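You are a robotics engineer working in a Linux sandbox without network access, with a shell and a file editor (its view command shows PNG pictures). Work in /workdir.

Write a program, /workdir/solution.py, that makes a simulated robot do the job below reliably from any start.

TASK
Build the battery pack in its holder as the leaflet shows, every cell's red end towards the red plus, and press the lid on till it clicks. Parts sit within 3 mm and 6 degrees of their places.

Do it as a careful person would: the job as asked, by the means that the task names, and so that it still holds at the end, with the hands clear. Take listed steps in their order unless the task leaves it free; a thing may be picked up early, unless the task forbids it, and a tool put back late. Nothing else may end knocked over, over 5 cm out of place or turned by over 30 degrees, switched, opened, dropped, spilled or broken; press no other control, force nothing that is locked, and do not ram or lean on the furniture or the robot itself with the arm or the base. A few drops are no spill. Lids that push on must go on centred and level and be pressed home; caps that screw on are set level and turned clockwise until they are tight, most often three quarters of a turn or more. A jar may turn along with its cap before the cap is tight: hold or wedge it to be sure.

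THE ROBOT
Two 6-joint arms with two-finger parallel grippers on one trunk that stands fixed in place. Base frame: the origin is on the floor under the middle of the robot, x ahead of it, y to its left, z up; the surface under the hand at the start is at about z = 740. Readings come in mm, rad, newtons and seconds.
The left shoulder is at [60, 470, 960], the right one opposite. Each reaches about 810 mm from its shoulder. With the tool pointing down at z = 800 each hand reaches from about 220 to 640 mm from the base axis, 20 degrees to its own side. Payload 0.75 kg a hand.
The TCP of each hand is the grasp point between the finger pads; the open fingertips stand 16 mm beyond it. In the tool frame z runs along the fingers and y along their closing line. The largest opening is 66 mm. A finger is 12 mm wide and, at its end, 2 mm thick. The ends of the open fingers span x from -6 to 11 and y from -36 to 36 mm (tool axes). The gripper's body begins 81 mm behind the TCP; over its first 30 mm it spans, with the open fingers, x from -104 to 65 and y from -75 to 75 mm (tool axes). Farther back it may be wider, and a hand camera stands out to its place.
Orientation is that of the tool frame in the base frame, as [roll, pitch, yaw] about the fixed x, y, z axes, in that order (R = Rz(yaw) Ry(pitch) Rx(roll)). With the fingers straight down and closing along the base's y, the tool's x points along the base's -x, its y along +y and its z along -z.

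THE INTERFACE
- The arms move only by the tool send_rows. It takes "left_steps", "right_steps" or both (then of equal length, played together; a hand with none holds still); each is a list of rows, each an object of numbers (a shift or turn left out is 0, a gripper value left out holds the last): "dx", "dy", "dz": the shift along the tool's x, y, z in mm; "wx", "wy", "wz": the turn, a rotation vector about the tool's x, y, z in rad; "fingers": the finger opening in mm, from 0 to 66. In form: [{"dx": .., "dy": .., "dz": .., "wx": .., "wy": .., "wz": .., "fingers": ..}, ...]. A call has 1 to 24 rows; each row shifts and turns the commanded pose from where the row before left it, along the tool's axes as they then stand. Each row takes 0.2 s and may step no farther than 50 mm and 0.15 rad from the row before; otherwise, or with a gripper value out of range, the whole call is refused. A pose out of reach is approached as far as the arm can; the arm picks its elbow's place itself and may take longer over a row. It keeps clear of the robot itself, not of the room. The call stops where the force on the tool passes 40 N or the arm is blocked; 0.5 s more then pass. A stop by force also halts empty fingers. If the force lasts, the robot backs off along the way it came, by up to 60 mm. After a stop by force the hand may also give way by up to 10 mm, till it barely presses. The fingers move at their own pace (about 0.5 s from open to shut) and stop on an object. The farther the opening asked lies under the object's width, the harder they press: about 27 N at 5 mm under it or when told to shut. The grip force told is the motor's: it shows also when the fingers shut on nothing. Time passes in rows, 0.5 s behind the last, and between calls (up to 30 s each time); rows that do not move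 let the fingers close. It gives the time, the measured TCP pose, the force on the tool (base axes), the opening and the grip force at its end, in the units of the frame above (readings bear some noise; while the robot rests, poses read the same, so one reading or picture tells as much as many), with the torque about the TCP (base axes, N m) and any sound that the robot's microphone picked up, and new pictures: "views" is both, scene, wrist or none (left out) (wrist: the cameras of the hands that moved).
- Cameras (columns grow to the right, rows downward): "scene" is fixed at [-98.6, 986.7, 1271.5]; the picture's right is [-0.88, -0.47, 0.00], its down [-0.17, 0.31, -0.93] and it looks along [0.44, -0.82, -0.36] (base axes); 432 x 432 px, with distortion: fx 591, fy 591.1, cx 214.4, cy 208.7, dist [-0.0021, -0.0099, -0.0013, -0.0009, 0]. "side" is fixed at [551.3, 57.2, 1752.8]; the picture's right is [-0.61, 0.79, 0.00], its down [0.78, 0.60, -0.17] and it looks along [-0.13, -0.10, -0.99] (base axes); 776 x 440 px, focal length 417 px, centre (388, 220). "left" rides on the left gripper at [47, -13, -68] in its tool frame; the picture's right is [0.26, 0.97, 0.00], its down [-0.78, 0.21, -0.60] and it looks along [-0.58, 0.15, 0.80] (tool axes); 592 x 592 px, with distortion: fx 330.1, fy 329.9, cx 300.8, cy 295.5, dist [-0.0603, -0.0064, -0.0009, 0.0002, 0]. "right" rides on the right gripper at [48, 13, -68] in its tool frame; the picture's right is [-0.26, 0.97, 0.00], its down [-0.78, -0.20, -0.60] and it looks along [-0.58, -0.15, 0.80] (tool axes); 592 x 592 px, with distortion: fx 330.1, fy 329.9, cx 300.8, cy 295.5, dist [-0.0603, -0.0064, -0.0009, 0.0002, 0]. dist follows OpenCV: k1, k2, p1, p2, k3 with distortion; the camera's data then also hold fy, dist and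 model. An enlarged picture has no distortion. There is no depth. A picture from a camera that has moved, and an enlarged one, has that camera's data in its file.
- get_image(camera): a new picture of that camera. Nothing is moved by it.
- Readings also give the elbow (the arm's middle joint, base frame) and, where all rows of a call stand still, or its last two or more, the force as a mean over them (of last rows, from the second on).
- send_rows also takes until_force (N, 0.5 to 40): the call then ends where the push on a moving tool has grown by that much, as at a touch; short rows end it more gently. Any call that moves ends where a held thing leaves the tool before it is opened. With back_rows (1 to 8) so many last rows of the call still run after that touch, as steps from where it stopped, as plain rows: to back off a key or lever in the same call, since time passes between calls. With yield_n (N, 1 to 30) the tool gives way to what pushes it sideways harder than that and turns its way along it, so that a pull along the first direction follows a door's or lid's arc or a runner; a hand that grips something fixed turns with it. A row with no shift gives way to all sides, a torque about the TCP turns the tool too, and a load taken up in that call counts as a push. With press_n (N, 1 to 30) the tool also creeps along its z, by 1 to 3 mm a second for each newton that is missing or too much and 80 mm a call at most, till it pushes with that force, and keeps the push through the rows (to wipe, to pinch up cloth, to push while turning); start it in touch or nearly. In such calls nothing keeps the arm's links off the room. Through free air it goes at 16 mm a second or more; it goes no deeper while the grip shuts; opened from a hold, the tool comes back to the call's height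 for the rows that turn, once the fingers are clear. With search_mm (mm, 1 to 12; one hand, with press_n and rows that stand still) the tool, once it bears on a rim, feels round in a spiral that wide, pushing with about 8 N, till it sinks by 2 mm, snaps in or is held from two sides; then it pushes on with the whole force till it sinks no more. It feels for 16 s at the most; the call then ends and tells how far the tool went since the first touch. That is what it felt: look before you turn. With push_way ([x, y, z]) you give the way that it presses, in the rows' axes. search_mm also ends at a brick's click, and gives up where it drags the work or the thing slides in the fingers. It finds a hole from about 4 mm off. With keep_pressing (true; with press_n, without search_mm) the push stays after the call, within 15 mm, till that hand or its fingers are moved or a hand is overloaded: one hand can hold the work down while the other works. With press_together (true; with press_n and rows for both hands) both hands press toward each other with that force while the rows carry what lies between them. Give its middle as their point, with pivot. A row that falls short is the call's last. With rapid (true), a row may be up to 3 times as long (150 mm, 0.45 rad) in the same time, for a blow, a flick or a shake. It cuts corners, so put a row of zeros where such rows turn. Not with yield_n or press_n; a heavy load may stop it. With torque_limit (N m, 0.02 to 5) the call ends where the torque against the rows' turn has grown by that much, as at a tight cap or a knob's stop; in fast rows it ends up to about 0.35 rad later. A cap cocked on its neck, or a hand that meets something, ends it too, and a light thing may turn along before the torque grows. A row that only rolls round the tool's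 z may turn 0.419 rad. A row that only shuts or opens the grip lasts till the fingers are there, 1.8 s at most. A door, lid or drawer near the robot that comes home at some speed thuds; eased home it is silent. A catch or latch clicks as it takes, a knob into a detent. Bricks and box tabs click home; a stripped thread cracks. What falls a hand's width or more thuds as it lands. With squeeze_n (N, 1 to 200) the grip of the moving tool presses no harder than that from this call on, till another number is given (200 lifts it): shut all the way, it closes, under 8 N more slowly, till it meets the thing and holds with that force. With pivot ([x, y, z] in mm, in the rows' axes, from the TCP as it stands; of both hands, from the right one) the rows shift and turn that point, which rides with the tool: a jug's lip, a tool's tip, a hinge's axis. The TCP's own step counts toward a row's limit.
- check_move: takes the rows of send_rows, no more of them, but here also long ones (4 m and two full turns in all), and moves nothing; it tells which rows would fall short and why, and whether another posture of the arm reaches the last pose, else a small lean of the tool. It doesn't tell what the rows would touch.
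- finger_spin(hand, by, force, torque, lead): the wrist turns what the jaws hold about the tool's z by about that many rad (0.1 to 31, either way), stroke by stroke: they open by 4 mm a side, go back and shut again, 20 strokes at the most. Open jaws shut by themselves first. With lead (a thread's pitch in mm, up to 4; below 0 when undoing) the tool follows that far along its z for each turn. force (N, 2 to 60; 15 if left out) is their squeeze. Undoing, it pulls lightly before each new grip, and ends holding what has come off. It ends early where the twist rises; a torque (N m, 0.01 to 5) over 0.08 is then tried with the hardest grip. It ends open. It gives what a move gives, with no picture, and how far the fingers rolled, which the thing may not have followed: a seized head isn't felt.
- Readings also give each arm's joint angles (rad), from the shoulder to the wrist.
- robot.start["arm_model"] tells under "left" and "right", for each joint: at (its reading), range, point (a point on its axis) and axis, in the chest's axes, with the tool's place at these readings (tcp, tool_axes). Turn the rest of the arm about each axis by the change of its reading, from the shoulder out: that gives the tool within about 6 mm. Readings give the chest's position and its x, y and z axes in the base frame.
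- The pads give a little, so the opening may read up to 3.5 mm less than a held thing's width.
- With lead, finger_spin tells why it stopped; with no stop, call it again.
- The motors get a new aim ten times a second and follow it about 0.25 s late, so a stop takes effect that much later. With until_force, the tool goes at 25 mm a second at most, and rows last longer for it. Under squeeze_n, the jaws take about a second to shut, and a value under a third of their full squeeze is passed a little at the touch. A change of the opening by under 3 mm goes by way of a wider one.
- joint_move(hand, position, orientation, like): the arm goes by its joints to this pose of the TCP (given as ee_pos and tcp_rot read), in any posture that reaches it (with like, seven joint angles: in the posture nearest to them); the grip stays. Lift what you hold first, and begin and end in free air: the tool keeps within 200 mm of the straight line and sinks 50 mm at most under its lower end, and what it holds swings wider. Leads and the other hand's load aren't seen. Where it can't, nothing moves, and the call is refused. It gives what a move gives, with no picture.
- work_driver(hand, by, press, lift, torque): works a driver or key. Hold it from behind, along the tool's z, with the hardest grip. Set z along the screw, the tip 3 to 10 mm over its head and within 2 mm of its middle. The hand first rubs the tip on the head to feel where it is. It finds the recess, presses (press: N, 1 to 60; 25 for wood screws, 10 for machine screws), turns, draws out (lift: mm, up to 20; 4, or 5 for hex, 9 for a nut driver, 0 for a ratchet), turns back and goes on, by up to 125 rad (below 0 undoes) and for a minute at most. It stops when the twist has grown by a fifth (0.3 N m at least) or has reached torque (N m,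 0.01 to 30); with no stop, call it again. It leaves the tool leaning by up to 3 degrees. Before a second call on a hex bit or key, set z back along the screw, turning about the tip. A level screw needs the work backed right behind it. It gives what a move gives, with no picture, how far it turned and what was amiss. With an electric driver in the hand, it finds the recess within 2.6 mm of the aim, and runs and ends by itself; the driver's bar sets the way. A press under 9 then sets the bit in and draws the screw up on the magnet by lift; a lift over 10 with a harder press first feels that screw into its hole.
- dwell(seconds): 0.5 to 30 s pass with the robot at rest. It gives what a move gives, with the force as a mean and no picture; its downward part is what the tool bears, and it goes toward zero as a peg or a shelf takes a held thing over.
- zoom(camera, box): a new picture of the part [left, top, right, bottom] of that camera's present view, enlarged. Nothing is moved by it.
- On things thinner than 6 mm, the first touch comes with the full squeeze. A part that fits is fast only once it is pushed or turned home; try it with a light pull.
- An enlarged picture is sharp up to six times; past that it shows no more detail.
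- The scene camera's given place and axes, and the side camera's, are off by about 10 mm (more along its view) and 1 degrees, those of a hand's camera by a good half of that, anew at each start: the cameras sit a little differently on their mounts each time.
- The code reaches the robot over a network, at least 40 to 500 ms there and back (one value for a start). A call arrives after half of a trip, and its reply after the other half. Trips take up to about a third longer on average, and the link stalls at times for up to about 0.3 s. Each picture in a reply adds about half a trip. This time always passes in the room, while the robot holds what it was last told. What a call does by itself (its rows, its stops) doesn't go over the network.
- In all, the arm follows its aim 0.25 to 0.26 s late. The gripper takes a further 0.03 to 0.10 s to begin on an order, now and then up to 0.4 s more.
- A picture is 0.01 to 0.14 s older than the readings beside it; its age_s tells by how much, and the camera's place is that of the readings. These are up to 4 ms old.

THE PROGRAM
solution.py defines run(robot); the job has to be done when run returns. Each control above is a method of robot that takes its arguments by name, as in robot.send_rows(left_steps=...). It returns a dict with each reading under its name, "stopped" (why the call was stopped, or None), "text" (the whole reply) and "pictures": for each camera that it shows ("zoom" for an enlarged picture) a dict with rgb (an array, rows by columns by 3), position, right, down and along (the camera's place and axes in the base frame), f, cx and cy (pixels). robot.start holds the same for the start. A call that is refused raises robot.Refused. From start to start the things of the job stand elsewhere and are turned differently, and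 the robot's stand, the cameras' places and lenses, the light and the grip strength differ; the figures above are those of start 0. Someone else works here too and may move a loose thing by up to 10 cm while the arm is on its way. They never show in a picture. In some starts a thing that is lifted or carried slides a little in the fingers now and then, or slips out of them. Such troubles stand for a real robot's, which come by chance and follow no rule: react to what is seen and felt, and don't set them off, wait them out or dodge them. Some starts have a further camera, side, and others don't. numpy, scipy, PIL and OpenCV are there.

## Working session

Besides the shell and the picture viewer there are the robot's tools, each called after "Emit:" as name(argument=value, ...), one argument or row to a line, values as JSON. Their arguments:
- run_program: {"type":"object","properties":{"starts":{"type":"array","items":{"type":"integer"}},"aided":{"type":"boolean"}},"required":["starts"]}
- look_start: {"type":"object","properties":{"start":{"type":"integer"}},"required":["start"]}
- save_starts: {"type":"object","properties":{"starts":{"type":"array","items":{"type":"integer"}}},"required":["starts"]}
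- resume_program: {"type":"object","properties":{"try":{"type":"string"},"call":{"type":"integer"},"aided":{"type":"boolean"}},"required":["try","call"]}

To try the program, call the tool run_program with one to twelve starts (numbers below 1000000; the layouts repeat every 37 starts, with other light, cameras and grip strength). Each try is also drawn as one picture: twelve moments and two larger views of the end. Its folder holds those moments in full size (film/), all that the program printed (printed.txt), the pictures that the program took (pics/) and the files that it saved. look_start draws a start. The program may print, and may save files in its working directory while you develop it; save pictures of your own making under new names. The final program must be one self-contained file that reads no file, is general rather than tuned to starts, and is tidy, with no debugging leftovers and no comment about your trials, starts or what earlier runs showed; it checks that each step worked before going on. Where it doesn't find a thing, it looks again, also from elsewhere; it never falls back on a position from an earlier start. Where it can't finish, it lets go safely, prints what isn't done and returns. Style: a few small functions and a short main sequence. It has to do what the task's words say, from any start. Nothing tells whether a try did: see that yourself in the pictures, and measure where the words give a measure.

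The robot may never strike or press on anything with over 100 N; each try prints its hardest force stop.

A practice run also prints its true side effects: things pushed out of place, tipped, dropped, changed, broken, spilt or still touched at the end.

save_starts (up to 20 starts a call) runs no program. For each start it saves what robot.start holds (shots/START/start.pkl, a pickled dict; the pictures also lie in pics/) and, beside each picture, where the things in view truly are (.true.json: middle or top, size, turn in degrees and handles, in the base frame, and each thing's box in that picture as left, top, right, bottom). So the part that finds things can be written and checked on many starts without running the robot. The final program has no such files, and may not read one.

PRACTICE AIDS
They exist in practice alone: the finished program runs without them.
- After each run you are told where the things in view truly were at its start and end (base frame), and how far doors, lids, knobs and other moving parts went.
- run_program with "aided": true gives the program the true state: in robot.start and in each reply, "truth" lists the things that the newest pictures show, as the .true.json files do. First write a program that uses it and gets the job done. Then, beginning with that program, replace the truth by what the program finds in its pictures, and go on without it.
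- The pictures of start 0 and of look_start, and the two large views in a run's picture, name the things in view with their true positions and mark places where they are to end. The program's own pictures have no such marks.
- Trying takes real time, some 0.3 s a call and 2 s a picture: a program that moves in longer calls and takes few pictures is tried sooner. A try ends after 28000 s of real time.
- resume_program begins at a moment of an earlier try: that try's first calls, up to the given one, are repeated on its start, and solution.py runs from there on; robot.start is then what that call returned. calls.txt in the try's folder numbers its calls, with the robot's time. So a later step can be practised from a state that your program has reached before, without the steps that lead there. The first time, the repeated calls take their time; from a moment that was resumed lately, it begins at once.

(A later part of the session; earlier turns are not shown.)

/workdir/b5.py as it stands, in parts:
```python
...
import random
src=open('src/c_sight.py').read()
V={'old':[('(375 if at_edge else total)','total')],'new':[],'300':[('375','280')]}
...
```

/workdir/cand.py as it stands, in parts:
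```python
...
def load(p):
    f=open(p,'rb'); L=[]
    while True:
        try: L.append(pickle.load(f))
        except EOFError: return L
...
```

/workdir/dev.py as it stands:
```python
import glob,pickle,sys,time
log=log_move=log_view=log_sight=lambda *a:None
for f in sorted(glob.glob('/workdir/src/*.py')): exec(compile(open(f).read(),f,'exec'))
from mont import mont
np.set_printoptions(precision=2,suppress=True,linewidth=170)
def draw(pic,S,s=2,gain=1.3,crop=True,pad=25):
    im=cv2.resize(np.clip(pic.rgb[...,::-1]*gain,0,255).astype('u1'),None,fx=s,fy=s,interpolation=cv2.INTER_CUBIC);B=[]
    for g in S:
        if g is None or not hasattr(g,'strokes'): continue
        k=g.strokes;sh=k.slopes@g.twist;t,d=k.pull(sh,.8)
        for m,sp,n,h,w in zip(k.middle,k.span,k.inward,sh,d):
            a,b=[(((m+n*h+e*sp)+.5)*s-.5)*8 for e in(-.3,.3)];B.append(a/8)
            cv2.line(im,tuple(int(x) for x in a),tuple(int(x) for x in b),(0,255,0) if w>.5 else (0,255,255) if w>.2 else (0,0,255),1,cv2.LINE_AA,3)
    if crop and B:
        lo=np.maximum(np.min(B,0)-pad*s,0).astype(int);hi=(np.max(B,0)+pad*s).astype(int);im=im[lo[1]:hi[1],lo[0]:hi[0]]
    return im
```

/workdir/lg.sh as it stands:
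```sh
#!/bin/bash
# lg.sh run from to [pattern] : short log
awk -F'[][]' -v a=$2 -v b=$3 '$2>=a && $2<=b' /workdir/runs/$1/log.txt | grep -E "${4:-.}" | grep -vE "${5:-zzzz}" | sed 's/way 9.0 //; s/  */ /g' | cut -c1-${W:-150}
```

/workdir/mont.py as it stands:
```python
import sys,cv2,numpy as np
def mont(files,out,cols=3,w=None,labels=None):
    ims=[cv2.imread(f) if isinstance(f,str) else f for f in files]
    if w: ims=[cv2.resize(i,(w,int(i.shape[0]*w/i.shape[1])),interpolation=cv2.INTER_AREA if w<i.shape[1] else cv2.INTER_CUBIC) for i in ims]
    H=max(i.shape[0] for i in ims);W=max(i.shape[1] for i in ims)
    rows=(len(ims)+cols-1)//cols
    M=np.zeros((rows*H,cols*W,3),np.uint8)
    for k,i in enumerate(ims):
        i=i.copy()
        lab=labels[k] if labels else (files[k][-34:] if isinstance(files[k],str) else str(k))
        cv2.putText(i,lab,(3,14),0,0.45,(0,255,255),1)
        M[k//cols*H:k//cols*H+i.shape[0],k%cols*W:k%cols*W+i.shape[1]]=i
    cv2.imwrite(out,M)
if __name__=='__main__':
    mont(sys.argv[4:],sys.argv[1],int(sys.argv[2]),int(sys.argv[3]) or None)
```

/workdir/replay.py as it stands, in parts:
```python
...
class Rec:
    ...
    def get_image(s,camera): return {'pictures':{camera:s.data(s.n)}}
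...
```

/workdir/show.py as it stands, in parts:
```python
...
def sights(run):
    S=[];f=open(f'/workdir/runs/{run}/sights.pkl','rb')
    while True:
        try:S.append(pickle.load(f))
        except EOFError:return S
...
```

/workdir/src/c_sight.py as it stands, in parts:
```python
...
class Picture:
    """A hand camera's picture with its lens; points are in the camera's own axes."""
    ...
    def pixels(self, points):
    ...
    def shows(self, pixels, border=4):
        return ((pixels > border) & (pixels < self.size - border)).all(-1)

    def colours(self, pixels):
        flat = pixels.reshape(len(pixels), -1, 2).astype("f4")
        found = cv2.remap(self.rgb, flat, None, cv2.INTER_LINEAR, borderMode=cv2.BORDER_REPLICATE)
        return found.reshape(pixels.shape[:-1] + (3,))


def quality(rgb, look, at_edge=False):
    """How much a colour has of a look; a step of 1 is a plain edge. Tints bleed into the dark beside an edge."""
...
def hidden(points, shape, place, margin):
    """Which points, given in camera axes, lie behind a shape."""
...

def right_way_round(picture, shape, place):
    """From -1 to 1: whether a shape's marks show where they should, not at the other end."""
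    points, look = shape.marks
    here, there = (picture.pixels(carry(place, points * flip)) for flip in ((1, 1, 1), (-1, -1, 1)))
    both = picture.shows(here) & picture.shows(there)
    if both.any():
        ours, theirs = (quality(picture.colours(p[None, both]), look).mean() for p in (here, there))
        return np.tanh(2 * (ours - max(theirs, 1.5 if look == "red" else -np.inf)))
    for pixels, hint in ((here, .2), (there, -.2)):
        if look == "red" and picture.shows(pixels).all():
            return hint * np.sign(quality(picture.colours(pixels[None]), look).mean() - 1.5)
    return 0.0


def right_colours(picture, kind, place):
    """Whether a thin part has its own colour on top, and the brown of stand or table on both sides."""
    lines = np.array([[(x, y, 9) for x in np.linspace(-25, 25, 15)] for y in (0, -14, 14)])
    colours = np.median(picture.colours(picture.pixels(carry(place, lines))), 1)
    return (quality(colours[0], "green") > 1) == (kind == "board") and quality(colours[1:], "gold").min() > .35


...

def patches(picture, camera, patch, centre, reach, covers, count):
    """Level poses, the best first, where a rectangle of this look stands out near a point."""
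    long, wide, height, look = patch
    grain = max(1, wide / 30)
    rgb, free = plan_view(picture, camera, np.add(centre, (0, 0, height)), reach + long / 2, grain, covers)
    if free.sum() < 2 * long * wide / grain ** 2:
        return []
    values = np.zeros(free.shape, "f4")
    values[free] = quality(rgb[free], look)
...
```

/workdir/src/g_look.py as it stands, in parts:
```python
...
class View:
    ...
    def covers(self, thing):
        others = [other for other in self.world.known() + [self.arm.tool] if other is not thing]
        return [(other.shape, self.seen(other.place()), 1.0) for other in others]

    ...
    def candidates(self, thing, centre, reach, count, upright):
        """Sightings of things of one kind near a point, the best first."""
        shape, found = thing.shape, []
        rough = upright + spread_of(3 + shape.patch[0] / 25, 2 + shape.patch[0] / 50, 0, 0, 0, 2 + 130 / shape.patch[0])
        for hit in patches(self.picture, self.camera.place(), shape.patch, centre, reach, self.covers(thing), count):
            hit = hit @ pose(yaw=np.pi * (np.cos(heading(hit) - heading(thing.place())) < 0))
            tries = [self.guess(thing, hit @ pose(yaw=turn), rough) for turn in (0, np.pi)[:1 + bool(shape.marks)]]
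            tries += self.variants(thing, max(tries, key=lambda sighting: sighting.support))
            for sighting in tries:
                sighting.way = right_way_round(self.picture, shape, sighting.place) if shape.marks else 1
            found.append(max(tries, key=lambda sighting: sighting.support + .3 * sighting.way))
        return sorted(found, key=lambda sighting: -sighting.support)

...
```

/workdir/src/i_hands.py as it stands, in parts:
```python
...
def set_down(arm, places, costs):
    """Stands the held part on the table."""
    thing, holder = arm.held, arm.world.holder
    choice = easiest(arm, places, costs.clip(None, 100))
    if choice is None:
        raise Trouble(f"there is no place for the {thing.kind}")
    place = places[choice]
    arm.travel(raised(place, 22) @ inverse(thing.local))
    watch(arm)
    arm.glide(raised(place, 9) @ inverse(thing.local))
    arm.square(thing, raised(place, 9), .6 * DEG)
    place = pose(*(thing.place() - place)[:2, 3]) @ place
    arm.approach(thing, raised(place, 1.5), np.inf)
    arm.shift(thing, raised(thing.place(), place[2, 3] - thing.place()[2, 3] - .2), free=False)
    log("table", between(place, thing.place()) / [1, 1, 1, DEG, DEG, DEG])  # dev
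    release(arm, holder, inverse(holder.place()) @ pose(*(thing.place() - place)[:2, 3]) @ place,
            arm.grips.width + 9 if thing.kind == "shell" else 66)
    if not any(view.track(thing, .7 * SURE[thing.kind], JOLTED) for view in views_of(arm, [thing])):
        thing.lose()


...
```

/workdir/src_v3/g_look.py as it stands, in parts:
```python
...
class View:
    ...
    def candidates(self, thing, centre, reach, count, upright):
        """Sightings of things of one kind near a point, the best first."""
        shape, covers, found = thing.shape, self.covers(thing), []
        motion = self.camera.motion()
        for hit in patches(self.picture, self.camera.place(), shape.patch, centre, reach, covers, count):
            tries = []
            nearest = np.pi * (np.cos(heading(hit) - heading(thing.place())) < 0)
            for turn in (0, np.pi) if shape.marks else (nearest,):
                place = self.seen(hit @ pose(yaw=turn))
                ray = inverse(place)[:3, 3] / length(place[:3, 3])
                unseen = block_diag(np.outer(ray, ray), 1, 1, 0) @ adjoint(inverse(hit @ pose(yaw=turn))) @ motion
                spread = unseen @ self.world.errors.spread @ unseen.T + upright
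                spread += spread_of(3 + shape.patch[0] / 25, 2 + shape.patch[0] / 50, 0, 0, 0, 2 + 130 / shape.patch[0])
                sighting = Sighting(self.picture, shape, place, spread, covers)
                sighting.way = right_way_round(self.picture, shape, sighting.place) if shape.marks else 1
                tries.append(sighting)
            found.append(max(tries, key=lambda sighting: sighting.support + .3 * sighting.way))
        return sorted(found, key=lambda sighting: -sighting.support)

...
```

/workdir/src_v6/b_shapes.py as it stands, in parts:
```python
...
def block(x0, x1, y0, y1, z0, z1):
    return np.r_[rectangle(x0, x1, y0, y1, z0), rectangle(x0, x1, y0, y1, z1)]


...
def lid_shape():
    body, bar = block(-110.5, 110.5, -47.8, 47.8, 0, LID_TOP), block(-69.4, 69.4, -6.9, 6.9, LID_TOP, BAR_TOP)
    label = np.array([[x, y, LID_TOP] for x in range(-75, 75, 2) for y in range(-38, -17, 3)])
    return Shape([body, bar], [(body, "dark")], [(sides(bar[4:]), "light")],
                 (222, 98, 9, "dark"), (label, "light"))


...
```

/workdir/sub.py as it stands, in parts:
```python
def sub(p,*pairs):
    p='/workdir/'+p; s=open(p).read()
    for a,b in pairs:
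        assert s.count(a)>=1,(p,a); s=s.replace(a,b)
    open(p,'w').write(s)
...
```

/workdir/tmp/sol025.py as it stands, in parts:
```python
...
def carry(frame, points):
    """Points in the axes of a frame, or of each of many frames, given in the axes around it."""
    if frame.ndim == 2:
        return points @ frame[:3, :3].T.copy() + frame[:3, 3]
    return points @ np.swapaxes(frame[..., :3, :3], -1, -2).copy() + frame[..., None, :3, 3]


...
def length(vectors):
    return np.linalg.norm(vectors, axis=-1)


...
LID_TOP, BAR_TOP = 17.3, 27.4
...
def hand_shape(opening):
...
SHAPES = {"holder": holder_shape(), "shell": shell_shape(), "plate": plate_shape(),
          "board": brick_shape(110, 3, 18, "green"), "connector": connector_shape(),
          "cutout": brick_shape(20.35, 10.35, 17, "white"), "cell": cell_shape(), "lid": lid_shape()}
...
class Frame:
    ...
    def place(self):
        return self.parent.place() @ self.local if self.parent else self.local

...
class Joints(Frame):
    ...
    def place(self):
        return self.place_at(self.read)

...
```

View /workdir/tmp/m.png

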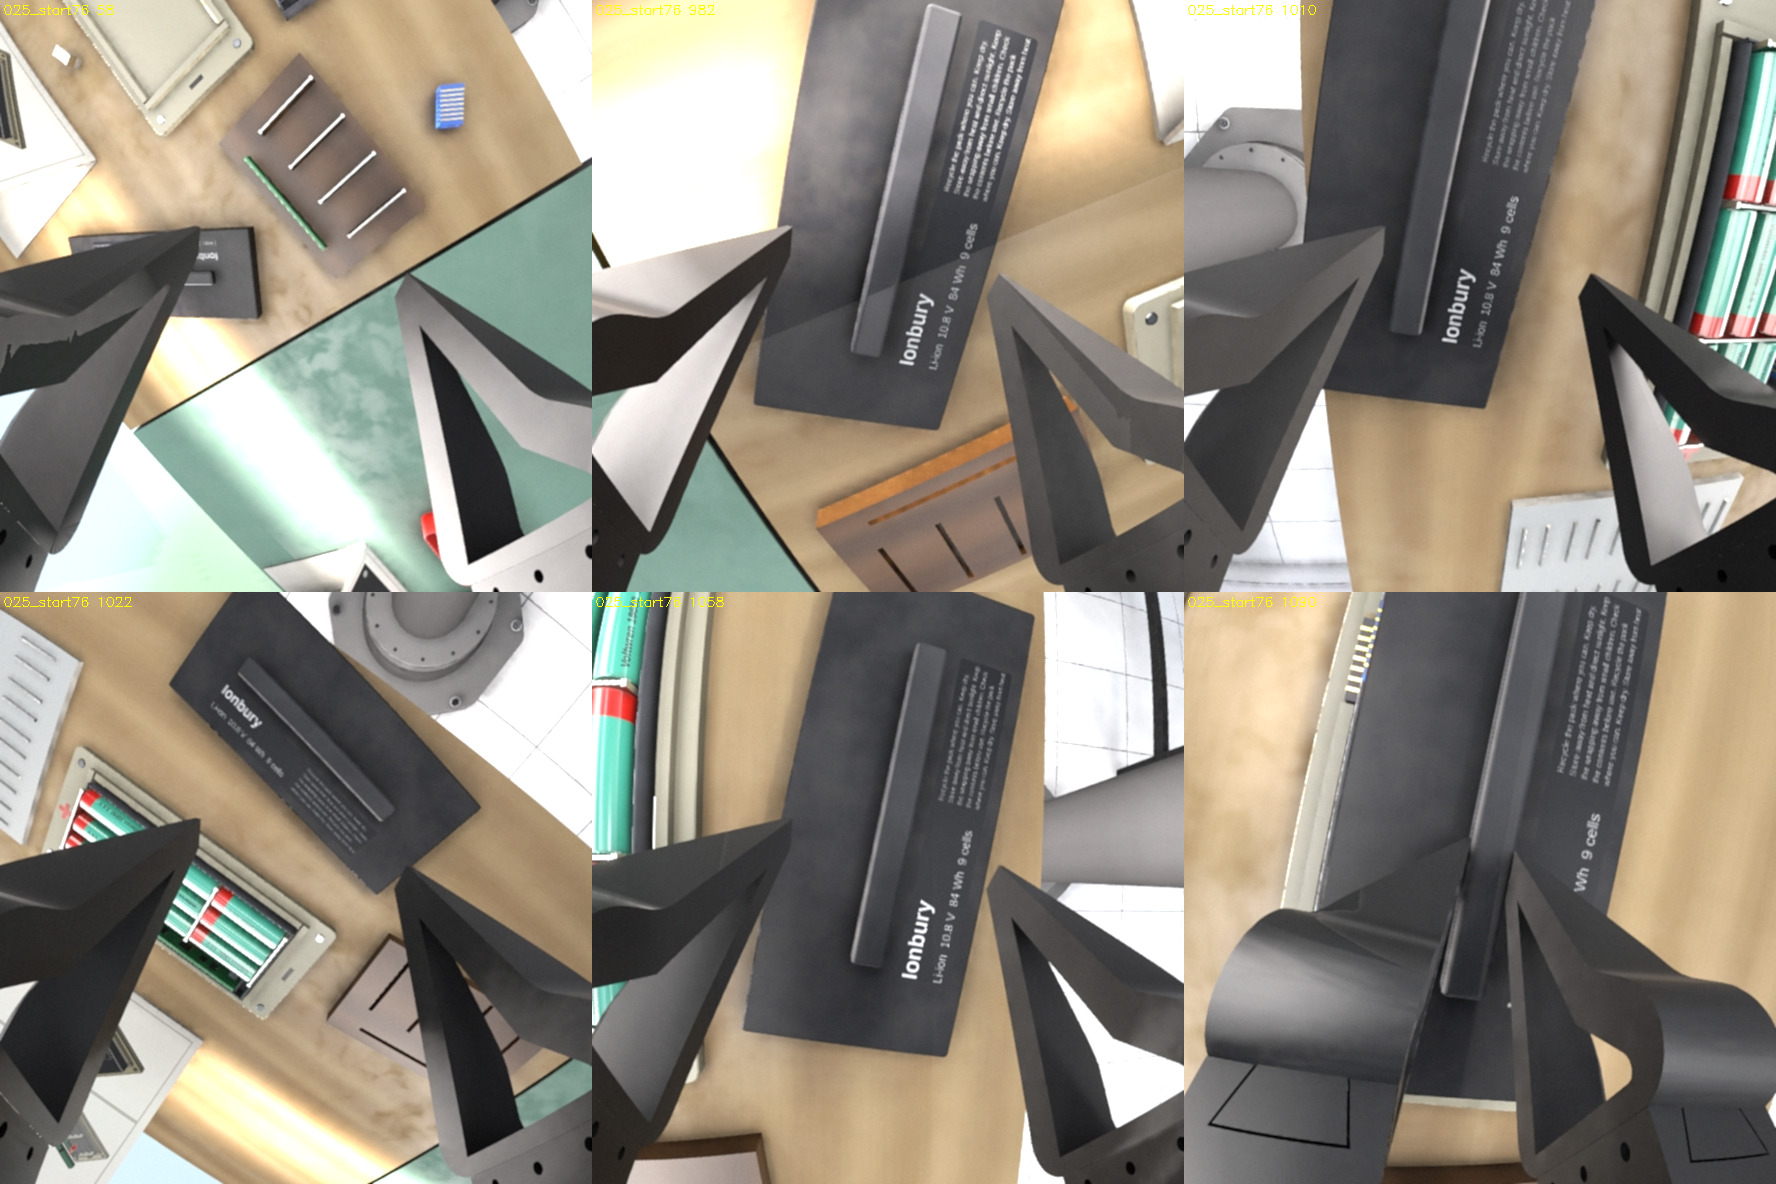

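```bash
cd /workdir && cat replay.py sub.py && cat > b7.py <<'EOF'
import sys,glob,pickle,cv2,numpy as np
exec(''.join(open(f).read() for f in sorted(glob.glob('src/[a-c]*.py'))))
from show import sights
def pic(run,n):
    d=pickle.load(open(f'runs/{run}/v{n}.pkl','rb'));d['rgb']=cv2.imread(f'runs/{run}/v{n}.png')[...,::-1];return Picture(d)
L=np.array([[[x,y,LID_TOP] for x in np.arange(-72,73,3.)] for y in np.arange(-38,-13,1.5)])
for d in sorted(glob.glob('runs/02[125]_start*')):
    run=d[5:];out=[]
    for g in sights(run):
        if g['kind']=='lid' and g['ok']:
            p=pic(run,g['n']);place=g['place']
            old=right_way_round(p,SHAPES['lid'],place)
            P=[carry(place,L*f) for f in ((1,1,1),(-1,-1,1))]
            vis=[p.shows(p.pixels(q))&~hidden(q.reshape(-1,3),hand_shape(round(g['opening'],1)),g['tool'],3).reshape(L.shape[:2])&~hidden(q.reshape(-1,3),SHAPES['lid'],place,-.5).reshape(L.shape[:2]) for q in P]
            V=[quality(p.colours(p.pixels(q)),'light') for q in P]
            R=[]
            for v,m in zip(V,vis):
                r=abs(np.diff(v,axis=0))[m[1:]&m[:-1]]
                R.append((np.quantile(r,.7) if len(r)>20 else np.nan,m.mean()))
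            out.append('%d:%.0f %.1f[%.2f/%.1f %.2f/%.1f]'%(g['n'],length(place[:3,3]),old,*R[0],*R[1]))
    print(run,' '.join(out[:4]))
EOF
python b7.py
```

```text
# offline access to recorded views
import os; os.environ['OMP_NUM_THREADS']=os.environ['OPENBLAS_NUM_THREADS']='1'
from dev import *
import show,re,dev
class Rec:
    def __init__(s,run):
        s.run=run; s.views={}; s.S=show.sights(run)
        for l in open(f'/workdir/runs/{run}/log.txt'):
            m=re.match(r'\[(\d+)\] view (\w+) .* open ([\d.]+)',l)
            if m: s.views[int(m[1])]=(m[2],float(m[3]))
        s.start=pickle.load(open(f"/workdir/shots/{int(run.split('start')[1])%37}/start.pkl",'rb'))
    def data(s,n):
        d=pickle.load(open(f'/workdir/runs/{s.run}/v{n}.pkl','rb')); d['rgb']=cv2.imread(f'/workdir/runs/{s.run}/v{n}.png')[...,::-1].copy(); return d
    def get_image(s,camera): return {'pictures':{camera:s.data(s.n)}}
    def view(s,w,n):
        name,op=s.views[n]; arm=w.arms[name=='right']; s.n=n; arm.opening=op; arm.tool.shape=hand_shape(round(op,1)); return View(arm)
    def kinds(s,n): return [(g['kind'],g['ok']) for g in s.S if g['n']==n]
def sub(p,*pairs):
    p='/workdir/'+p; s=open(p).read()
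    for a,b in pairs:
        assert s.count(a)>=1,(p,a); s=s.replace(a,b)
    open(p,'w').write(s)
def block(p,start,end,new):
    p='/workdir/'+p; s=open(p).read(); i=s.index(start); j=s.index(end,i+1) if end else len(s)
    open(p,'w').write(s[:i]+new+s[j:])
021_start11 62:425 0.9[0.40/0.9 0.14/1.0] 82:104 0.0[1.58/0.9 nan/0.0] 106:244 1.0[0.97/1.0 0.08/1.0] 111:151 1.0[1.44/0.7 0.14/0.8]
021_start25 65:338 0.7[1.11/1.0 0.11/1.0] 81:141 -0.6[1.55/1.0 0.12/0.6] 97:266 0.8[1.18/1.0 0.13/1.0] 101:115 -0.7[0.22/0.2 0.16/0.8]Traceback (most recent call last):
  File "/workdir/b7.py", line 9, in <module>
    for g in sights(run):
             ~~~~~~^^^^^
  File "/workdir/show.py", line 5, in sights
    S=[];f=open(f'/workdir/runs/{run}/sights.pkl','rb')
           ~~~~^^^^^^^^^^^^^^^^^^^^^^^^^^^^^^^^^^^^^^^^
FileNotFoundError: [Errno 2] No such file or directory: '/workdir/runs/021_start32/sights.pkl'
```

```bash
cd /workdir && sed -i "s#for d in sorted(glob.glob('runs/02\[125\]_start\*')):#for d in sorted(f[:-11] for f in glob.glob('runs/02[125]_start*/sights.pkl')):#; s/out\[:4\]/out[:3]/" b7.py && python b7.py
```

```text
021_start11 62:425 0.9[0.40/0.9 0.14/1.0] 82:104 0.0[1.58/0.9 nan/0.0] 106:244 1.0[0.97/1.0 0.08/1.0]
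021_start25 65:338 0.7[1.11/1.0 0.11/1.0] 81:141 -0.6[1.55/1.0 0.12/0.6] 97:266 0.8[1.18/1.0 0.13/1.0]
021_start6 172:352 1.0[0.96/1.0 0.10/1.0] 175:109 -1.0[0.17/0.1 0.13/0.8] 187:262 0.5[0.76/1.0 0.09/1.0]
022_start39 62:325 0.6[1.05/1.0 0.09/1.0]
022_start40 60:396 0.4[0.63/0.7 0.14/0.8]
022_start42 62:406 0.6[0.39/0.9 0.11/1.0] 1484:151 0.5[1.33/0.8 0.11/0.9] 1497:117 0.2[0.40/0.4 0.10/0.5]
022_start44 56:388 0.8[0.36/0.8 0.12/1.0]
022_start46 60:430 0.5[0.92/1.0 0.09/1.0] 1066:179 0.6[1.12/0.8 0.12/1.0] 1077:141 -0.2[1.30/0.6 0.11/0.7]
022_start49 59:395 0.4[0.74/1.0 0.13/0.9] 650:152 0.7[1.13/1.0 0.16/1.0] 661:116 0.8[1.65/0.5 0.19/0.4]
022_start51 63:327 0.7[0.94/1.0 0.15/1.0]
022_start56 60:419 0.5[0.34/0.7 0.13/0.8]
022_start59 65:317 0.8[1.00/1.0 0.15/1.0]
022_start62 76:331 0.7[1.09/1.0 0.10/1.0] 839:122 -0.9[0.18/0.1 0.15/0.9] 866:246 0.5[1.14/1.0 0.11/1.0]
022_start67 64:328 0.6[0.94/1.0 0.13/1.0] 862:159 0.8[1.44/1.0 0.15/1.0] 873:115 -0.1[1.74/0.5 0.15/0.4]
022_start69 64:334 0.9[0.95/1.0 0.14/0.8]
025_start107 67:319 0.9[0.56/1.0 0.07/1.0] 1204:121 0.0[nan/0.0 0.10/0.8] 1222:257 0.8[0.82/1.0 0.08/1.0]
025_start109 66:330 0.7[0.82/1.0 0.11/1.0] 1036:106 0.0[nan/0.0 0.18/0.8] 1049:254 0.7[1.06/1.0 0.13/1.0]
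025_start75 62:341 0.8[0.82/1.0 0.15/1.0] 1904:177 0.4[1.25/1.0 0.21/0.9] 1915:145 -0.0[1.28/0.7 0.18/0.6]
025_start76 58:405 0.9[0.05/0.2 0.56/0.0] 982:163 0.8[0.11/0.9 1.36/1.0] 995:124 1.0[0.13/0.5 1.83/0.6]
025_start78 61:369 0.9[0.45/0.8 0.14/1.0] 1991:149 0.9[1.61/1.0 0.13/0.8] 2002:116 0.8[1.75/0.5 0.13/0.4]
025_start79 54:475 0.4[0.15/0.9 0.15/1.0]
025_start82 61:434 0.8[0.64/1.0 0.10/1.0] 938:168 0.5[1.13/1.0 0.12/1.0] 950:132 -0.6[1.37/0.6 0.11/0.6]
025_start87 69:333 0.7[0.66/1.0 0.09/1.0] 1488:160 0.7[0.97/1.0 0.11/1.0] 1501:120 1.0[0.28/0.4 0.10/0.5]
025_start88 63:326 0.7[1.07/1.0 0.12/1.0] 941:161 0.5[1.40/0.9 0.17/1.0] 960:124 0.8[0.77/0.5 0.15/0.6]
025_start89 60:391 0.7[0.65/1.0 0.08/1.0] 220:262 0.7[0.84/1.0 0.07/1.0] 419:265 0.8[0.82/1.0 0.07/1.0]
025_start97 59:403 0.8[0.54/1.0 0.09/1.0] 1701:161 0.8[1.24/0.9 0.13/1.0] 1719:122 0.7[0.22/0.4 0.10/0.5]
025_start98 64:341 0.6[0.93/1.0 0.11/1.0] 1000:176 0.7[1.25/1.0 0.14/0.9] 1015:139 0.5[1.04/0.6 0.14/0.5]
```

```bash
cd /workdir && cat > e2.py <<'EOF'
from sub import *
sub('src/b_shapes.py',
('''    label = np.array([[x, y, LID_TOP] for x in range(-75, 75, 2) for y in range(-38, -17, 3)])
''','''    label = np.array([[(x, y, LID_TOP) for x in range(-72, 73, 3)] for y in np.arange(-38, -13, 1.5)])
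'''),('(label, "light"))','(label, "print"))'))
block('src/c_sight.py','def right_way_round','def right_colours','''def grain(picture, points, covers):
    """How strongly the brightness changes between rows of points; not a number where most are out of sight."""
    pixels = picture.pixels(points)
    free = picture.shows(pixels)
    for shape, place, margin in covers:
        free &= ~hidden(points.reshape(-1, 3), shape, place, margin + 2).reshape(free.shape)
    steps = abs(np.diff(quality(picture.colours(pixels), "light"), axis=0))[free[1:] & free[:-1]]
    return np.quantile(steps, .7) + .01 if steps.size > .4 * free.size else np.nan


def right_way_round(picture, shape, place, covers):
    """From -1 to 1: whether a shape's red marks or its print show where they should, not at the other end."""
    points, look = shape.marks
    ends = [carry(place, points * flip) for flip in ((1, 1, 1), (-1, -1, 1))]
    if look == "print":
        ours, theirs = (grain(picture, end, covers) for end in ends)
        return np.nan_to_num((ours - theirs) / (ours + theirs))
    here, there = map(picture.pixels, ends)
    both = picture.shows(here) & picture.shows(there)
    if both.any():
        ours, theirs = (quality(picture.colours(pixels[None, both]), look).mean() for pixels in (here, there))
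        return np.tanh(2 * (ours - max(theirs, 1.5)))
    for pixels, hint in ((here, .2), (there, -.2)):
        if picture.shows(pixels).all():
            return hint * np.sign(quality(picture.colours(pixels[None]), look).mean() - 1.5)
    return 0.0


''')
sub('src/c_sight.py',('def grain(','def roughness('),('(grain(picture, end','(roughness(picture, end'))
sub('src/g_look.py',
('''        shape, found = thing.shape, []
        rough''','''        shape, covers, found = thing.shape, self.covers(thing), []
        rough'''),
('centre, reach, self.covers(thing), count):','centre, reach, covers, count):'),
('right_way_round(self.picture, shape, sighting.place) if','right_way_round(self.picture, shape, sighting.place, covers) if'))
sub('src/i_hands.py',('arm.grips.width + 9 if thing.kind == "shell" else 66)','arm.grips.width + 9 if thing.kind in ("shell", "lid") else 66)'))
sub('replay.py',("    def get_image(s,camera)","    def dwell(s,seconds): return s.reply\n    def get_image(s,camera)"))
EOF
python e2.py; cat b6.py; cat dev.py; cat mock2.py | head -80
```

```text
# all seat checks again: upright and askew supports, with truth
from s1 import *
def g1(run):
    r=Rec(run); out=[]; T={}
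    f=open(f'runs/{run}/truth.pkl','rb')
    while True:
        try: n,t=pickle.load(f); T[n]=t
        except EOFError: break
    L=open(f'runs/{run}/log.txt').read().split('\n'); k=-1
    for i,l in enumerate(L):
        if re.match(r'\[\d+\]   (see|NOT) ',l): k+=1
        w=l.split()
        if len(w)>2 and w[1]=='INSPECT': break
        if len(w)>2 and w[1]=='rest' and w[2] in sys.argv[2:]:
            g=r.S[k]; kind=w[2]; miss=np.array([float(x) for x in re.findall(r'-?[\d.]+(?:e[-+]?\d+)?',l.split('True')[-1].split('False')[-1])])*[1,1,1,DEG,DEG,DEG]
            P=g['place']@inverse(nudge(miss)); pic=Picture(r.data(g['n'])); h=SHAPES[kind].high[0]; d=DEPTH[kind]/2; c=SHAPES[kind].corners
            up=again(r,g,pic,RESTING+spread_of(.3,.3,.3,.1,.1,.1),P)
            A=max((again(r,g,pic,ASKEW,P@pose(z=d*abs(s),pitch=s*d/h)) for s in(-1,0,1)),key=lambda s:s.support)
            fake=[again(r,g,pic,RESTING+spread_of(.3,.3,.3,.1,.1,.1),P@inverse(pose(z=d,pitch=s*d/h))).support for s in(-1,1)]
            out.append((run[-3:],g['n'],kind,w[3],up.support,up.amount,A.support,length(carry(inverse(P)@A.place,c)-c).max(),max(fake)))
    return out
R=sum(Pool(2).map(g1,[os.path.basename(d) for d in sorted(glob.glob(f'runs/{sys.argv[1]}_start*'))]),[])
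for kind in sys.argv[2:]:
    X=[x for x in R if x[2]==kind]; q=(0,.05,.25,.5,.75,.95,1)
    print(kind,len(X),'up',np.quantile([x[4] for x in X],q),'fake',np.quantile([x[8] for x in X],q))
    for x in X:
        if x[4]<.77 and x[6]>x[4]+.12 and x[7]>5 or x[4]<PLAIN[kind]: print('  ',x[0],x[1],x[3],'up %.2f/%d askew %.2f off %.1f'%x[4:8])
import glob,pickle,sys,time
log=log_move=log_view=log_sight=lambda *a:None
for f in sorted(glob.glob('/workdir/src/*.py')): exec(compile(open(f).read(),f,'exec'))
from mont import mont
np.set_printoptions(precision=2,suppress=True,linewidth=170)
def draw(pic,S,s=2,gain=1.3,crop=True,pad=25):
    im=cv2.resize(np.clip(pic.rgb[...,::-1]*gain,0,255).astype('u1'),None,fx=s,fy=s,interpolation=cv2.INTER_CUBIC);B=[]
    for g in S:
        if g is None or not hasattr(g,'strokes'): continue
        k=g.strokes;sh=k.slopes@g.twist;t,d=k.pull(sh,.8)
        for m,sp,n,h,w in zip(k.middle,k.span,k.inward,sh,d):
            a,b=[(((m+n*h+e*sp)+.5)*s-.5)*8 for e in(-.3,.3)];B.append(a/8)
            cv2.line(im,tuple(int(x) for x in a),tuple(int(x) for x in b),(0,255,0) if w>.5 else (0,255,255) if w>.2 else (0,0,255),1,cv2.LINE_AA,3)
    if crop and B:
        lo=np.maximum(np.min(B,0)-pad*s,0).astype(int);hi=(np.max(B,0)+pad*s).astype(int);im=im[lo[1]:hi[1],lo[0]:hi[0]]
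    return im
# whole job on the offline plant, with perfect sight
from lays import *
import dev,plant,traceback
from multiprocessing import Pool
class Bot:
    Refused=Exception
    def __init__(s,seed):
        s.p={n:plant.Plant(seed,n,read_tool(R.start,n)) for n in SIDES}; s.open={n:66. for n in SIDES}; s.width=0; s.calls=0; s.low=1e9; s.far=0
    def send_rows(s,**k):
        n=next(n for n in SIDES if n+'_steps' in k); s.calls+=1; s.p[n].trace=[]; r=s.p[n].send_rows(**k)
        for row in k[n+'_steps']:
            assert length([row.get(a,0) for a in ROW[:3]])<=50 and length([row.get(a,0) for a in ROW[3:]])<=.15
            if 'fingers' in row: s.open[n]=row["fingers"] or s.width
        r[n+'_opening']=s.open[n]; r[n+'_force']=r[n+'_moment']=0; r['stopped']=None; r['text']='click' if 'press_n' in k else ''
        s.far=np.maximum(s.far,np.maximum(LOWEST-np.array(s.p[n].trace),np.array(s.p[n].trace)-HIGHEST).max(0))
        return r
class FakeView:
    def __init__(s,arm): s.world=arm.world
    def track(s,*a): return True
    def moved(s,*a): return False
    def match(s,*a): return type("S",(),dict(amount=50))
def f(seed):
    w=layout(seed); b=Bot(seed); out=[]; w.bare=[t.place()[:3,3] for t in w.things if t.kind in('connector','cutout','cell')]
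    for a in w.arms: a.robot=b
    def lg(*a):
        if a[0]=='PLAN': out.append('%s%.0f%s%s'%(a[1][:2] if a[1] not in('plate','cell') else '',a[2],a[3][0],'' if a[-1] else '*'))
        if a[0]=='easiest' and abs(a[1])>8: out.append('(e%.0f)'%a[1])
        if a[0]=='HOOK': out.append('hook%.0f'%a[1]); w.lid.local=pose(-25)@w.lid.local
    def sv(w):
        for t in w.things: t.known=True
    dev.log=lg; dev.View=FakeView; dev.survey=sv; dev.fmt=lambda P:''
    def mis(arm,things):
        for t in things: t.seated=True
    dev.misplaced=mis
    g0=Arm.grasp
    def gr(a,t,g): b.width=g.width; g0(a,t,g)
    Arm.grasp=gr
    try:
        for kind,base,local in seats(w):
            install(w,kind,base,local)
        install(w,'lid',w.shell,pose(z=7))
    except Trouble as e: out.append(str(e))
    Arm.grasp=g0
    return '%d (%d,%d) '%(seed,*w.holder.place()[:2,3])+' '.join(out)+' calls %d over %.2f'%(b.calls,b.far.max())
for l in Pool(2).imap(f,[int(a) for a in sys.argv[1:]] or range(37)): print(l,flush=True)
```

```bash
cd /workdir && cat s1.py | head -30; timeout 550 python b6.py 025 cell plate board connector cutout shell 2>&1 | tail -70
```

```text
# re-run recorded sightings with present code
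from replay import *
from multiprocessing import Pool
def again(r,g,pic=None,spread=None,place=None):
    p,s,cov=g['args']; pic=pic or Picture(r.data(g['n']))
    cov=[(SHAPES[k] if k!='hand' else hand_shape(round(g['opening'],1)),P.astype(float),m) for k,P,m in cov]
    return Sighting(pic,SHAPES[g['kind']],p if place is None else place,s if spread is None else spread,cov)
def f(run):
    r=Rec(run); out=[]; old={}
    for l in open(f'runs/{run}/log.txt'):
        m=re.match(r'\[(\d+)\]\s+(see|NOT) (\w+) ([\d.]+)/(\d+) way (\S+)',l)
        if m: old.setdefault(int(m[1]),[]).append((m[3],float(m[4]),float(m[5]),float(m[6])))
    for n in sorted(old)[:70]:
        G=[g for g in r.S if g['n']==n]; pic=Picture(r.data(G[0]['n'])) if G else None
        for g,o in zip(G,old[n]):
            if g['kind']!=o[0] or o[2]<2 or g['kind']=='hand': continue
            s=again(r,g,pic); held=length(g['place'][:3,3]-g['tool'][:3,3])<60 and g['opening']<30
            out.append((run,n,g['kind'],g['ok'],o[3]!=9,held,o[1],s.support,s.amount,between(g['place'],s.place)))
    return out
if __name__=='__main__':
    R=sum(Pool(2).map(f,sys.argv[1:]),[]); pickle.dump(R,open('tmp/s1.pkl','wb'))
    for kind in SHAPES:
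        for name,sel in (('find ok',lambda x:x[4] and x[3]),('find no',lambda x:x[4] and not x[3]),('held',lambda x:not x[4] and x[5]),('track',lambda x:not x[4] and not x[5] and x[8]>6)):
            X=[x for x in R if x[2]==kind and sel(x)]
            if X: print(kind,name,len(X),'old',np.quantile([x[6] for x in X],(0,.1,.5,.9,1)),'new',np.quantile([x[7] for x in X],(0,.1,.5,.9,1)),'moved>1mm',sum(length(x[9][:3])>1 for x in X))
   t89 1440 False up 0.29/17 askew 0.89 off 16.7
   t89 1442 False up 0.31/12 askew 0.90 off 8.2
   t89 1446 False up 0.22/14 askew 0.90 off 21.4
   t98 972 False up 0.52/18 askew 0.93 off 19.2
   t98 974 False up 0.42/16 askew 0.93 off 15.2
   t98 977 False up 0.35/15 askew 0.76 off 20.2
   t98 979 False up 0.36/10 askew 0.74 off 19.5
   t98 985 False up 0.15/3 askew 0.83 off 18.6
   t98 987 False up 0.43/9 askew 0.84 off 18.0
   t98 990 False up 0.34/14 askew 0.75 off 20.3
   t98 992 False up 0.25/9 askew 0.75 off 19.6
plate 97 up [0.   0.   0.92 0.95 0.96 0.98 0.98] fake [0.   0.   0.76 0.91 0.98 0.99 0.99]
   107 1197 False up 0.00/0 askew 0.00 off 10.1
   109 1024 False up 0.00/0 askew 0.00 off 10.1
   t75 1894 False up 0.00/0 askew 0.00 off 10.1
   t75 1896 False up 0.00/0 askew 0.00 off 10.1
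   t76 973 False up 0.00/0 askew 0.00 off 10.1
   t76 975 False up 0.00/0 askew 0.00 off 10.1
   t78 1985 False up 0.00/0 askew 0.00 off 10.1
   t82 926 False up 0.00/0 askew 0.00 off 10.1
   t82 928 False up 0.00/0 askew 0.00 off 10.1
   t87 1480 False up 0.00/0 askew 0.00 off 10.1
   t88 929 False up 0.00/0 askew 0.00 off 10.1
   t97 1694 False up 0.00/0 askew 0.00 off 10.1
   t98 985 False up 0.00/0 askew 0.00 off 10.1
board 21 up [0.57 0.74 0.83 0.88 0.93 0.95 0.97] fake [0.49 0.7  0.81 0.87 0.92 0.95 0.97]
connector 27 up [0.37 0.57 0.82 0.9  0.97 0.98 0.98] fake [0.32 0.38 0.52 0.64 0.78 0.9  0.92]
   t75 968 False up 0.68/65 askew 0.86 off 9.0
   t75 970 False up 0.75/56 askew 0.94 off 5.7
   t76 973 False up 0.53/47 askew 0.53 off 0.5
   t78 1392 False up 0.37/68 askew 0.91 off 7.2
   t78 1398 False up 0.71/50 askew 0.96 off 5.3
cutout 24 up [0.   0.96 0.97 0.98 0.99 0.99 1.  ] fake [0.   0.35 0.54 0.66 0.76 0.82 0.97]
   t78 1985 False up 0.00/0 askew 0.00 off 8.9
shell 47 up [0.14 0.16 0.22 0.27 0.45 0.76 0.77] fake [0.15 0.16 0.22 0.26 0.47 0.67 0.76]
   t89 121 False up 0.19/459 askew 0.31 off 13.7
   t89 123 False up 0.17/405 askew 0.33 off 14.6
   t89 128 False up 0.14/445 askew 0.37 off 13.5
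   t89 130 False up 0.18/411 askew 0.30 off 16.2
   t89 134 False up 0.21/397 askew 0.33 off 15.9
   t89 204 False up 0.16/98 askew 0.47 off 14.1
   t89 206 False up 0.17/398 askew 0.33 off 14.9
   t89 211 False up 0.14/447 askew 0.37 off 13.3
   t89 213 False up 0.19/409 askew 0.34 off 13.0
   t89 217 False up 0.21/392 askew 0.32 off 15.2
   t89 260 False up 0.22/385 askew 0.29 off 13.7
   t89 262 False up 0.26/397 askew 0.36 off 10.9
   t89 267 False up 0.27/449 askew 0.47 off 11.9
   t89 269 False up 0.31/410 askew 0.42 off 11.6
   t89 273 False up 0.24/399 askew 0.35 off 13.3
   t89 289 False up 0.22/591 askew 0.27 off 9.6
   t89 291 False up 0.27/431 askew 0.45 off 11.4
   t89 295 False up 0.27/440 askew 0.46 off 10.9
   t89 297 False up 0.31/414 askew 0.43 off 10.6
   t89 301 False up 0.26/392 askew 0.36 off 14.9
   t89 320 False up 0.20/398 askew 0.25 off 15.3
   t89 322 False up 0.18/500 askew 0.29 off 11.9
   t89 327 False up 0.26/451 askew 0.46 off 10.8
   t89 329 False up 0.30/418 askew 0.43 off 11.3
   t89 333 False up 0.24/394 askew 0.39 off 11.4
   t89 403 False up 0.36/89 askew 0.66 off 18.6
   t89 405 False up 0.29/402 askew 0.38 off 9.2
   t89 410 False up 0.27/440 askew 0.46 off 11.7
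   t89 412 False up 0.31/416 askew 0.43 off 11.2
   t89 416 False up 0.24/397 askew 0.39 off 11.4
   t89 445 False up 0.27/505 askew 0.38 off 11.0
   t89 447 False up 0.27/428 askew 0.47 off 10.7
   t89 451 False up 0.24/442 askew 0.33 off 13.8
   t89 453 False up 0.25/395 askew 0.39 off 11.3
   t89 456 False up 0.30/397 askew 0.40 off 12.0
```

```bash
cd /workdir && sed -i 's/        if len(w)>2 and w\[1\]==.INSPECT.: break/        if len(w)>1 and w[1]=="INSPECT" and not os.environ.get("ALL"): break/' b6.py && ALL=1 timeout 550 python b6.py 025 cell 2>&1 | grep -v "up 0.00/0" | awk '{printf "%s | ", $0; if (NR%2==0) print ""}' | sed 's/  */ /g; s/askew/a/g; s/False/F/g; s/True/T/g'
```

```text
cell 311 up [0. 0.22 0.62 0.93 0.95 0.97 1. ] fake [0. 0.06 0.33 0.51 0.65 0.75 0.88] | 109 905 F up 0.45/23 a 0.79 off 20.0 | 
 109 908 F up 0.47/20 a 0.83 off 18.9 | 109 911 F up 0.59/25 a 0.89 off 21.5 | 
 109 913 F up 0.61/17 a 0.91 off 8.6 | 109 1024 F up 0.62/14 a 0.79 off 16.2 | 
 109 1026 F up 0.51/29 a 0.94 off 19.4 | 109 1030 F up 0.55/32 a 0.84 off 14.1 | 
 109 1032 T up 0.51/22 a 0.87 off 21.7 | t75 1803 F up 0.38/27 a 0.78 off 19.4 | 
 t75 1805 F up 0.37/14 a 0.93 off 18.4 | t75 1809 F up 0.43/20 a 0.79 off 20.8 | 
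 t75 1811 F up 0.31/12 a 0.85 off 9.8 | t75 1814 F up 0.49/16 a 0.90 off 17.7 | 
 t76 560 F up 0.47/20 a 0.71 off 13.1 | t76 687 F up 0.40/15 a 0.60 off 7.0 | 
 t76 689 T up 0.45/12 a 0.67 off 6.5 | t76 973 F up 0.43/7 a 0.64 off 6.6 | 
 t76 973 F up 0.44/8 a 0.71 off 7.0 | t76 973 F up 0.64/14 a 0.91 off 7.3 | 
 t76 973 F up 0.67/22 a 0.85 off 6.4 | t76 973 F up 0.73/23 a 0.93 off 6.6 | 
 t87 1170 F up 0.52/25 a 0.97 off 16.2 | t87 1172 F up 0.67/24 a 0.95 off 18.1 | 
 t87 1175 F up 0.63/27 a 0.93 off 14.1 | t87 1177 T up 0.67/21 a 0.91 off 10.3 | 
 t89 1231 F up 0.49/32 a 0.87 off 18.5 | t89 1233 F up 0.55/26 a 0.93 off 14.1 | 
 t89 1238 F up 0.49/21 a 0.90 off 14.9 | t89 1240 F up 0.63/20 a 0.90 off 10.5 | 
 t89 1244 F up 0.64/21 a 0.95 off 20.8 | t89 1264 F up 0.27/15 a 0.92 off 20.8 | 
 t89 1266 F up 0.28/16 a 0.84 off 21.8 | t89 1270 F up 0.32/22 a 0.89 off 16.5 | 
 t89 1272 F up 0.33/12 a 0.89 off 8.2 | t89 1276 F up 0.23/15 a 0.91 off 21.4 | 
 t89 1280 F up 0.22/13 a 0.91 off 22.0 | t89 1282 F up 0.29/15 a 0.92 off 18.6 | 
 t89 1286 F up 0.34/20 a 0.90 off 16.9 | t89 1288 F up 0.32/12 a 0.91 off 8.1 | 
 t89 1292 F up 0.25/17 a 0.91 off 21.6 | t89 1302 F up 0.16/6 a 0.66 off 20.8 | 
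 t89 1304 F up 0.25/15 a 0.91 off 21.7 | t89 1308 F up 0.33/20 a 0.89 off 16.4 | 
 t89 1310 F up 0.32/12 a 0.89 off 8.2 | t89 1314 F up 0.17/16 a 0.90 off 21.7 | 
 t89 1324 F up 0.20/6 a 0.70 off 21.0 | t89 1326 F up 0.24/15 a 0.91 off 21.7 | 
 t89 1330 F up 0.30/23 a 0.93 off 15.4 | t89 1332 F up 0.32/12 a 0.90 off 8.1 | 
 t89 1336 F up 0.20/17 a 0.90 off 21.4 | t89 1346 F up 0.21/6 a 0.71 off 21.1 | 
 t89 1348 F up 0.24/15 a 0.92 off 21.5 | t89 1352 F up 0.32/18 a 0.90 off 16.5 | 
 t89 1354 F up 0.29/12 a 0.89 off 8.4 | t89 1358 F up 0.18/19 a 0.90 off 21.8 | 
 t89 1370 F up 0.23/15 a 0.91 off 21.7 | t89 1374 F up 0.34/19 a 0.90 off 16.3 | 
 t89 1376 F up 0.32/12 a 0.90 off 8.0 | t89 1380 F up 0.19/19 a 0.89 off 22.0 | 
 t89 1392 F up 0.22/15 a 0.91 off 21.5 | t89 1396 F up 0.32/22 a 0.93 off 16.5 | 
 t89 1398 F up 0.31/12 a 0.91 off 8.2 | t89 1402 F up 0.18/18 a 0.89 off 22.0 | 
 t89 1414 F up 0.25/15 a 0.91 off 18.9 | t89 1418 F up 0.33/22 a 0.89 off 16.1 | 
 t89 1420 F up 0.31/12 a 0.91 off 8.3 | t89 1424 F up 0.26/14 a 0.90 off 21.6 | 
 t89 1436 F up 0.24/15 a 0.92 off 21.5 | t89 1440 F up 0.29/17 a 0.89 off 16.7 | 
 t89 1442 F up 0.31/12 a 0.90 off 8.2 | t89 1446 F up 0.22/14 a 0.90 off 21.4 | 
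 t98 972 F up 0.52/18 a 0.93 off 19.2 | t98 974 F up 0.42/16 a 0.93 off 15.2 | 
 t98 977 F up 0.35/15 a 0.76 off 20.2 | t98 979 F up 0.36/10 a 0.74 off 19.5 | 
 t98 985 F up 0.15/3 a 0.83 off 18.6 | t98 987 F up 0.43/9 a 0.84 off 18.0 | 
 t98 990 F up 0.34/14 a 0.75 off 20.3 | t98 992 F up 0.25/9 a 0.75 off 19.6 | 
```

```bash
cd /workdir && grep -h "meet the robot\|out of reach" runs/02[1-8]_start*/log.txt | cut -c1-260 | head -5; grep -c "meet the robot" runs/02[1-8]_start*/log.txt | grep -v ":0"; W=190 ./lg.sh 025_start98 108 130 "" "see|NOT" | head -40
```

```text
    raise Trouble(f"the {kind} is out of reach")
<run_path>.Trouble: the cell is out of reach
[126] TEXT ["left hand out of reach, approached as far as the arm can: row 6 (row 6: the arm would meet the robot's body; short by 3.0 mm and 0.0 rad)"]
[127] TEXT ["left hand out of reach, approached as far as the arm can: row 1 (row 1: the arm would meet the robot's body; short by 5.0 mm and 0.017 rad)"]
[128] TEXT ["left hand out of reach, approached as far as the arm can: row 4 (row 4: the arm would meet the robot's body; short by 3.0 mm and 0.017 rad)"]
runs/025_start98/log.txt:16
[108] S r t238 miss 0 -2 2 1 2 0 | lag -1 -7 10 -1 -3 -4 | F [-13. -10. 1.] step 0 13 -13 0 7 0 [ 0.42 -1.06 0.1 ]
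[109] S r t239 miss -1 1 0 2 -1 -2 | lag 1 -4 7 0 -4 -3 | F [-14. -11. 1.] step 0 11 -9 0 0 0 [-0.49 -0.02 -1.03]
[110] S r t240 miss 2 0 -2 -1 1 1 | lag 5 -5 5 -2 1 2 | F [-11. -9. 4.] step -1 4 -1 0 0 0 [-0.55 -0.05 0.45]
[110] above [-0.55 -0.05 2.25 -0.16 -0.52 0.08]
[111] S r t240 miss -1 -1 -1 -1 -3 3 | lag 2 -5 3 -3 2 6 | F [-11. -8. 4.] step -1 12 -1 0 -8 0 [-0.33 1.1 1.08]
[112] S r t241 miss -1 -1 -1 0 1 -3 | lag -1 -5 6 -3 1 0 | F [-15. -16. 6.] step 0 7 -4 0 0 0 [0. 0.66 0.66]
[112] down 6.1 [-0.33 1.76 -4.74 -0.11 -0.57 -0.03]
[114] F r t245 miss 1 -1 -8 3 7 2 | lag -1 41 1 5 2 -3 | F [-1. -2. -8.] step 0 -26 -3 -2 29 2 
[115] F r t246 miss 1 -1 -1 -3 1 6 | lag -1 39 0 -1 -4 1 | F [ 4. 2. -7.] step 0 -35 0 -5 36 3 
[117] view right tool (446.0 -119.2 806.1 | -179.7 -5.1 89.2) open 66.0
[117] rest shell True [ 0.12 -0.11 0.96 -0.24 0.16 0.01]
[117] CHECKPOINT shell real 490 cpu 47
[117] PLAN plate 3.26 left at (326.7 208.5 755.0 | -0.0 0.0 -14.3) grip (-10.4 0.0 17.3 | 0.0 28.0 180.0) direct True
[119] F r t258 miss -6 15 9 11 -6 -8 | lag -3 16 0 14 -11 -3 | F [10. 4. 2.] step -417 -1103 826 -83 329 -2261 
[121] F l t267 miss -1 -6 -3 -14 7 0 | lag -4 -17 -12 -11 12 -4 | F [ 2. -3. 6.] step 675 597 186 -1072 -1005 -1444 
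[123] view left tool (320.4 208.6 811.5 | -179.9 -28.9 -14.9) open 66.0
[125] F l t271 miss -2 -41 4 12 5 -30 | lag -2 -51 -7 14 11 -34 | F [-2. 8. 26.] step 0 84 0 -186 -39 206 
[125] square [-10.26 -1.8 9.98 0.8 -1.52 -0.34]
[126] TEXT ["left hand out of reach, approached as far as the arm can: row 6 (row 6: the arm would meet the robot's body; short by 3.0 mm and 0.0 rad)"]
[126] F l t273 miss -4 -29 -7 55 10 -73 | lag -7 -39 2 58 15 -77 | F [ 2. 8. 22.] step 2 41 -4 -12 -5 30 
[126] square [-9.13 -1.05 7.22 0.22 -0.79 -0.37]
[127] TEXT ["left hand out of reach, approached as far as the arm can: row 1 (row 1: the arm would meet the robot's body; short by 5.0 mm and 0.017 rad)"]
[127] F l t274 miss -4 -29 -8 51 8 -72 | lag -7 -40 -17 54 13 -77 | F [ 2. 6. 24.] step 4 29 7 -55 -10 73 
[127] square [-9.8 -1.86 7.41 0.4 -0.9 -0.54]
[128] TEXT ["left hand out of reach, approached as far as the arm can: row 4 (row 4: the arm would meet the robot's body; short by 3.0 mm and 0.017 rad)"]
[128] F l t275 miss -6 -27 -10 72 12 -84 | lag -10 -38 -19 75 17 -88 | F [ 2. 14. 23.] step 4 29 8 -51 -8 72 
[128] square [-9.22 -0.29 6.72 0. -0.57 0.1 ]
[129] TEXT ["left hand out of reach, approached as far as the arm can: row 4 (row 4: the arm would meet the robot's body; short by 3.0 mm and 0.0 rad)"]
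[129] F l t277 miss -6 -25 -11 79 16 -86 | lag -9 -36 -20 82 21 -90 | F [ 3. 13. 21.] step 6 27 10 -72 -12 84 
[130] S l t278 miss -8 0 -9 -6 4 5 | lag -11 -11 -17 -9 9 9 | F [ 2. 16. 19.] step 9 1 9 7 -2 -4 [ 5.53 -0.78 -0.34]
```

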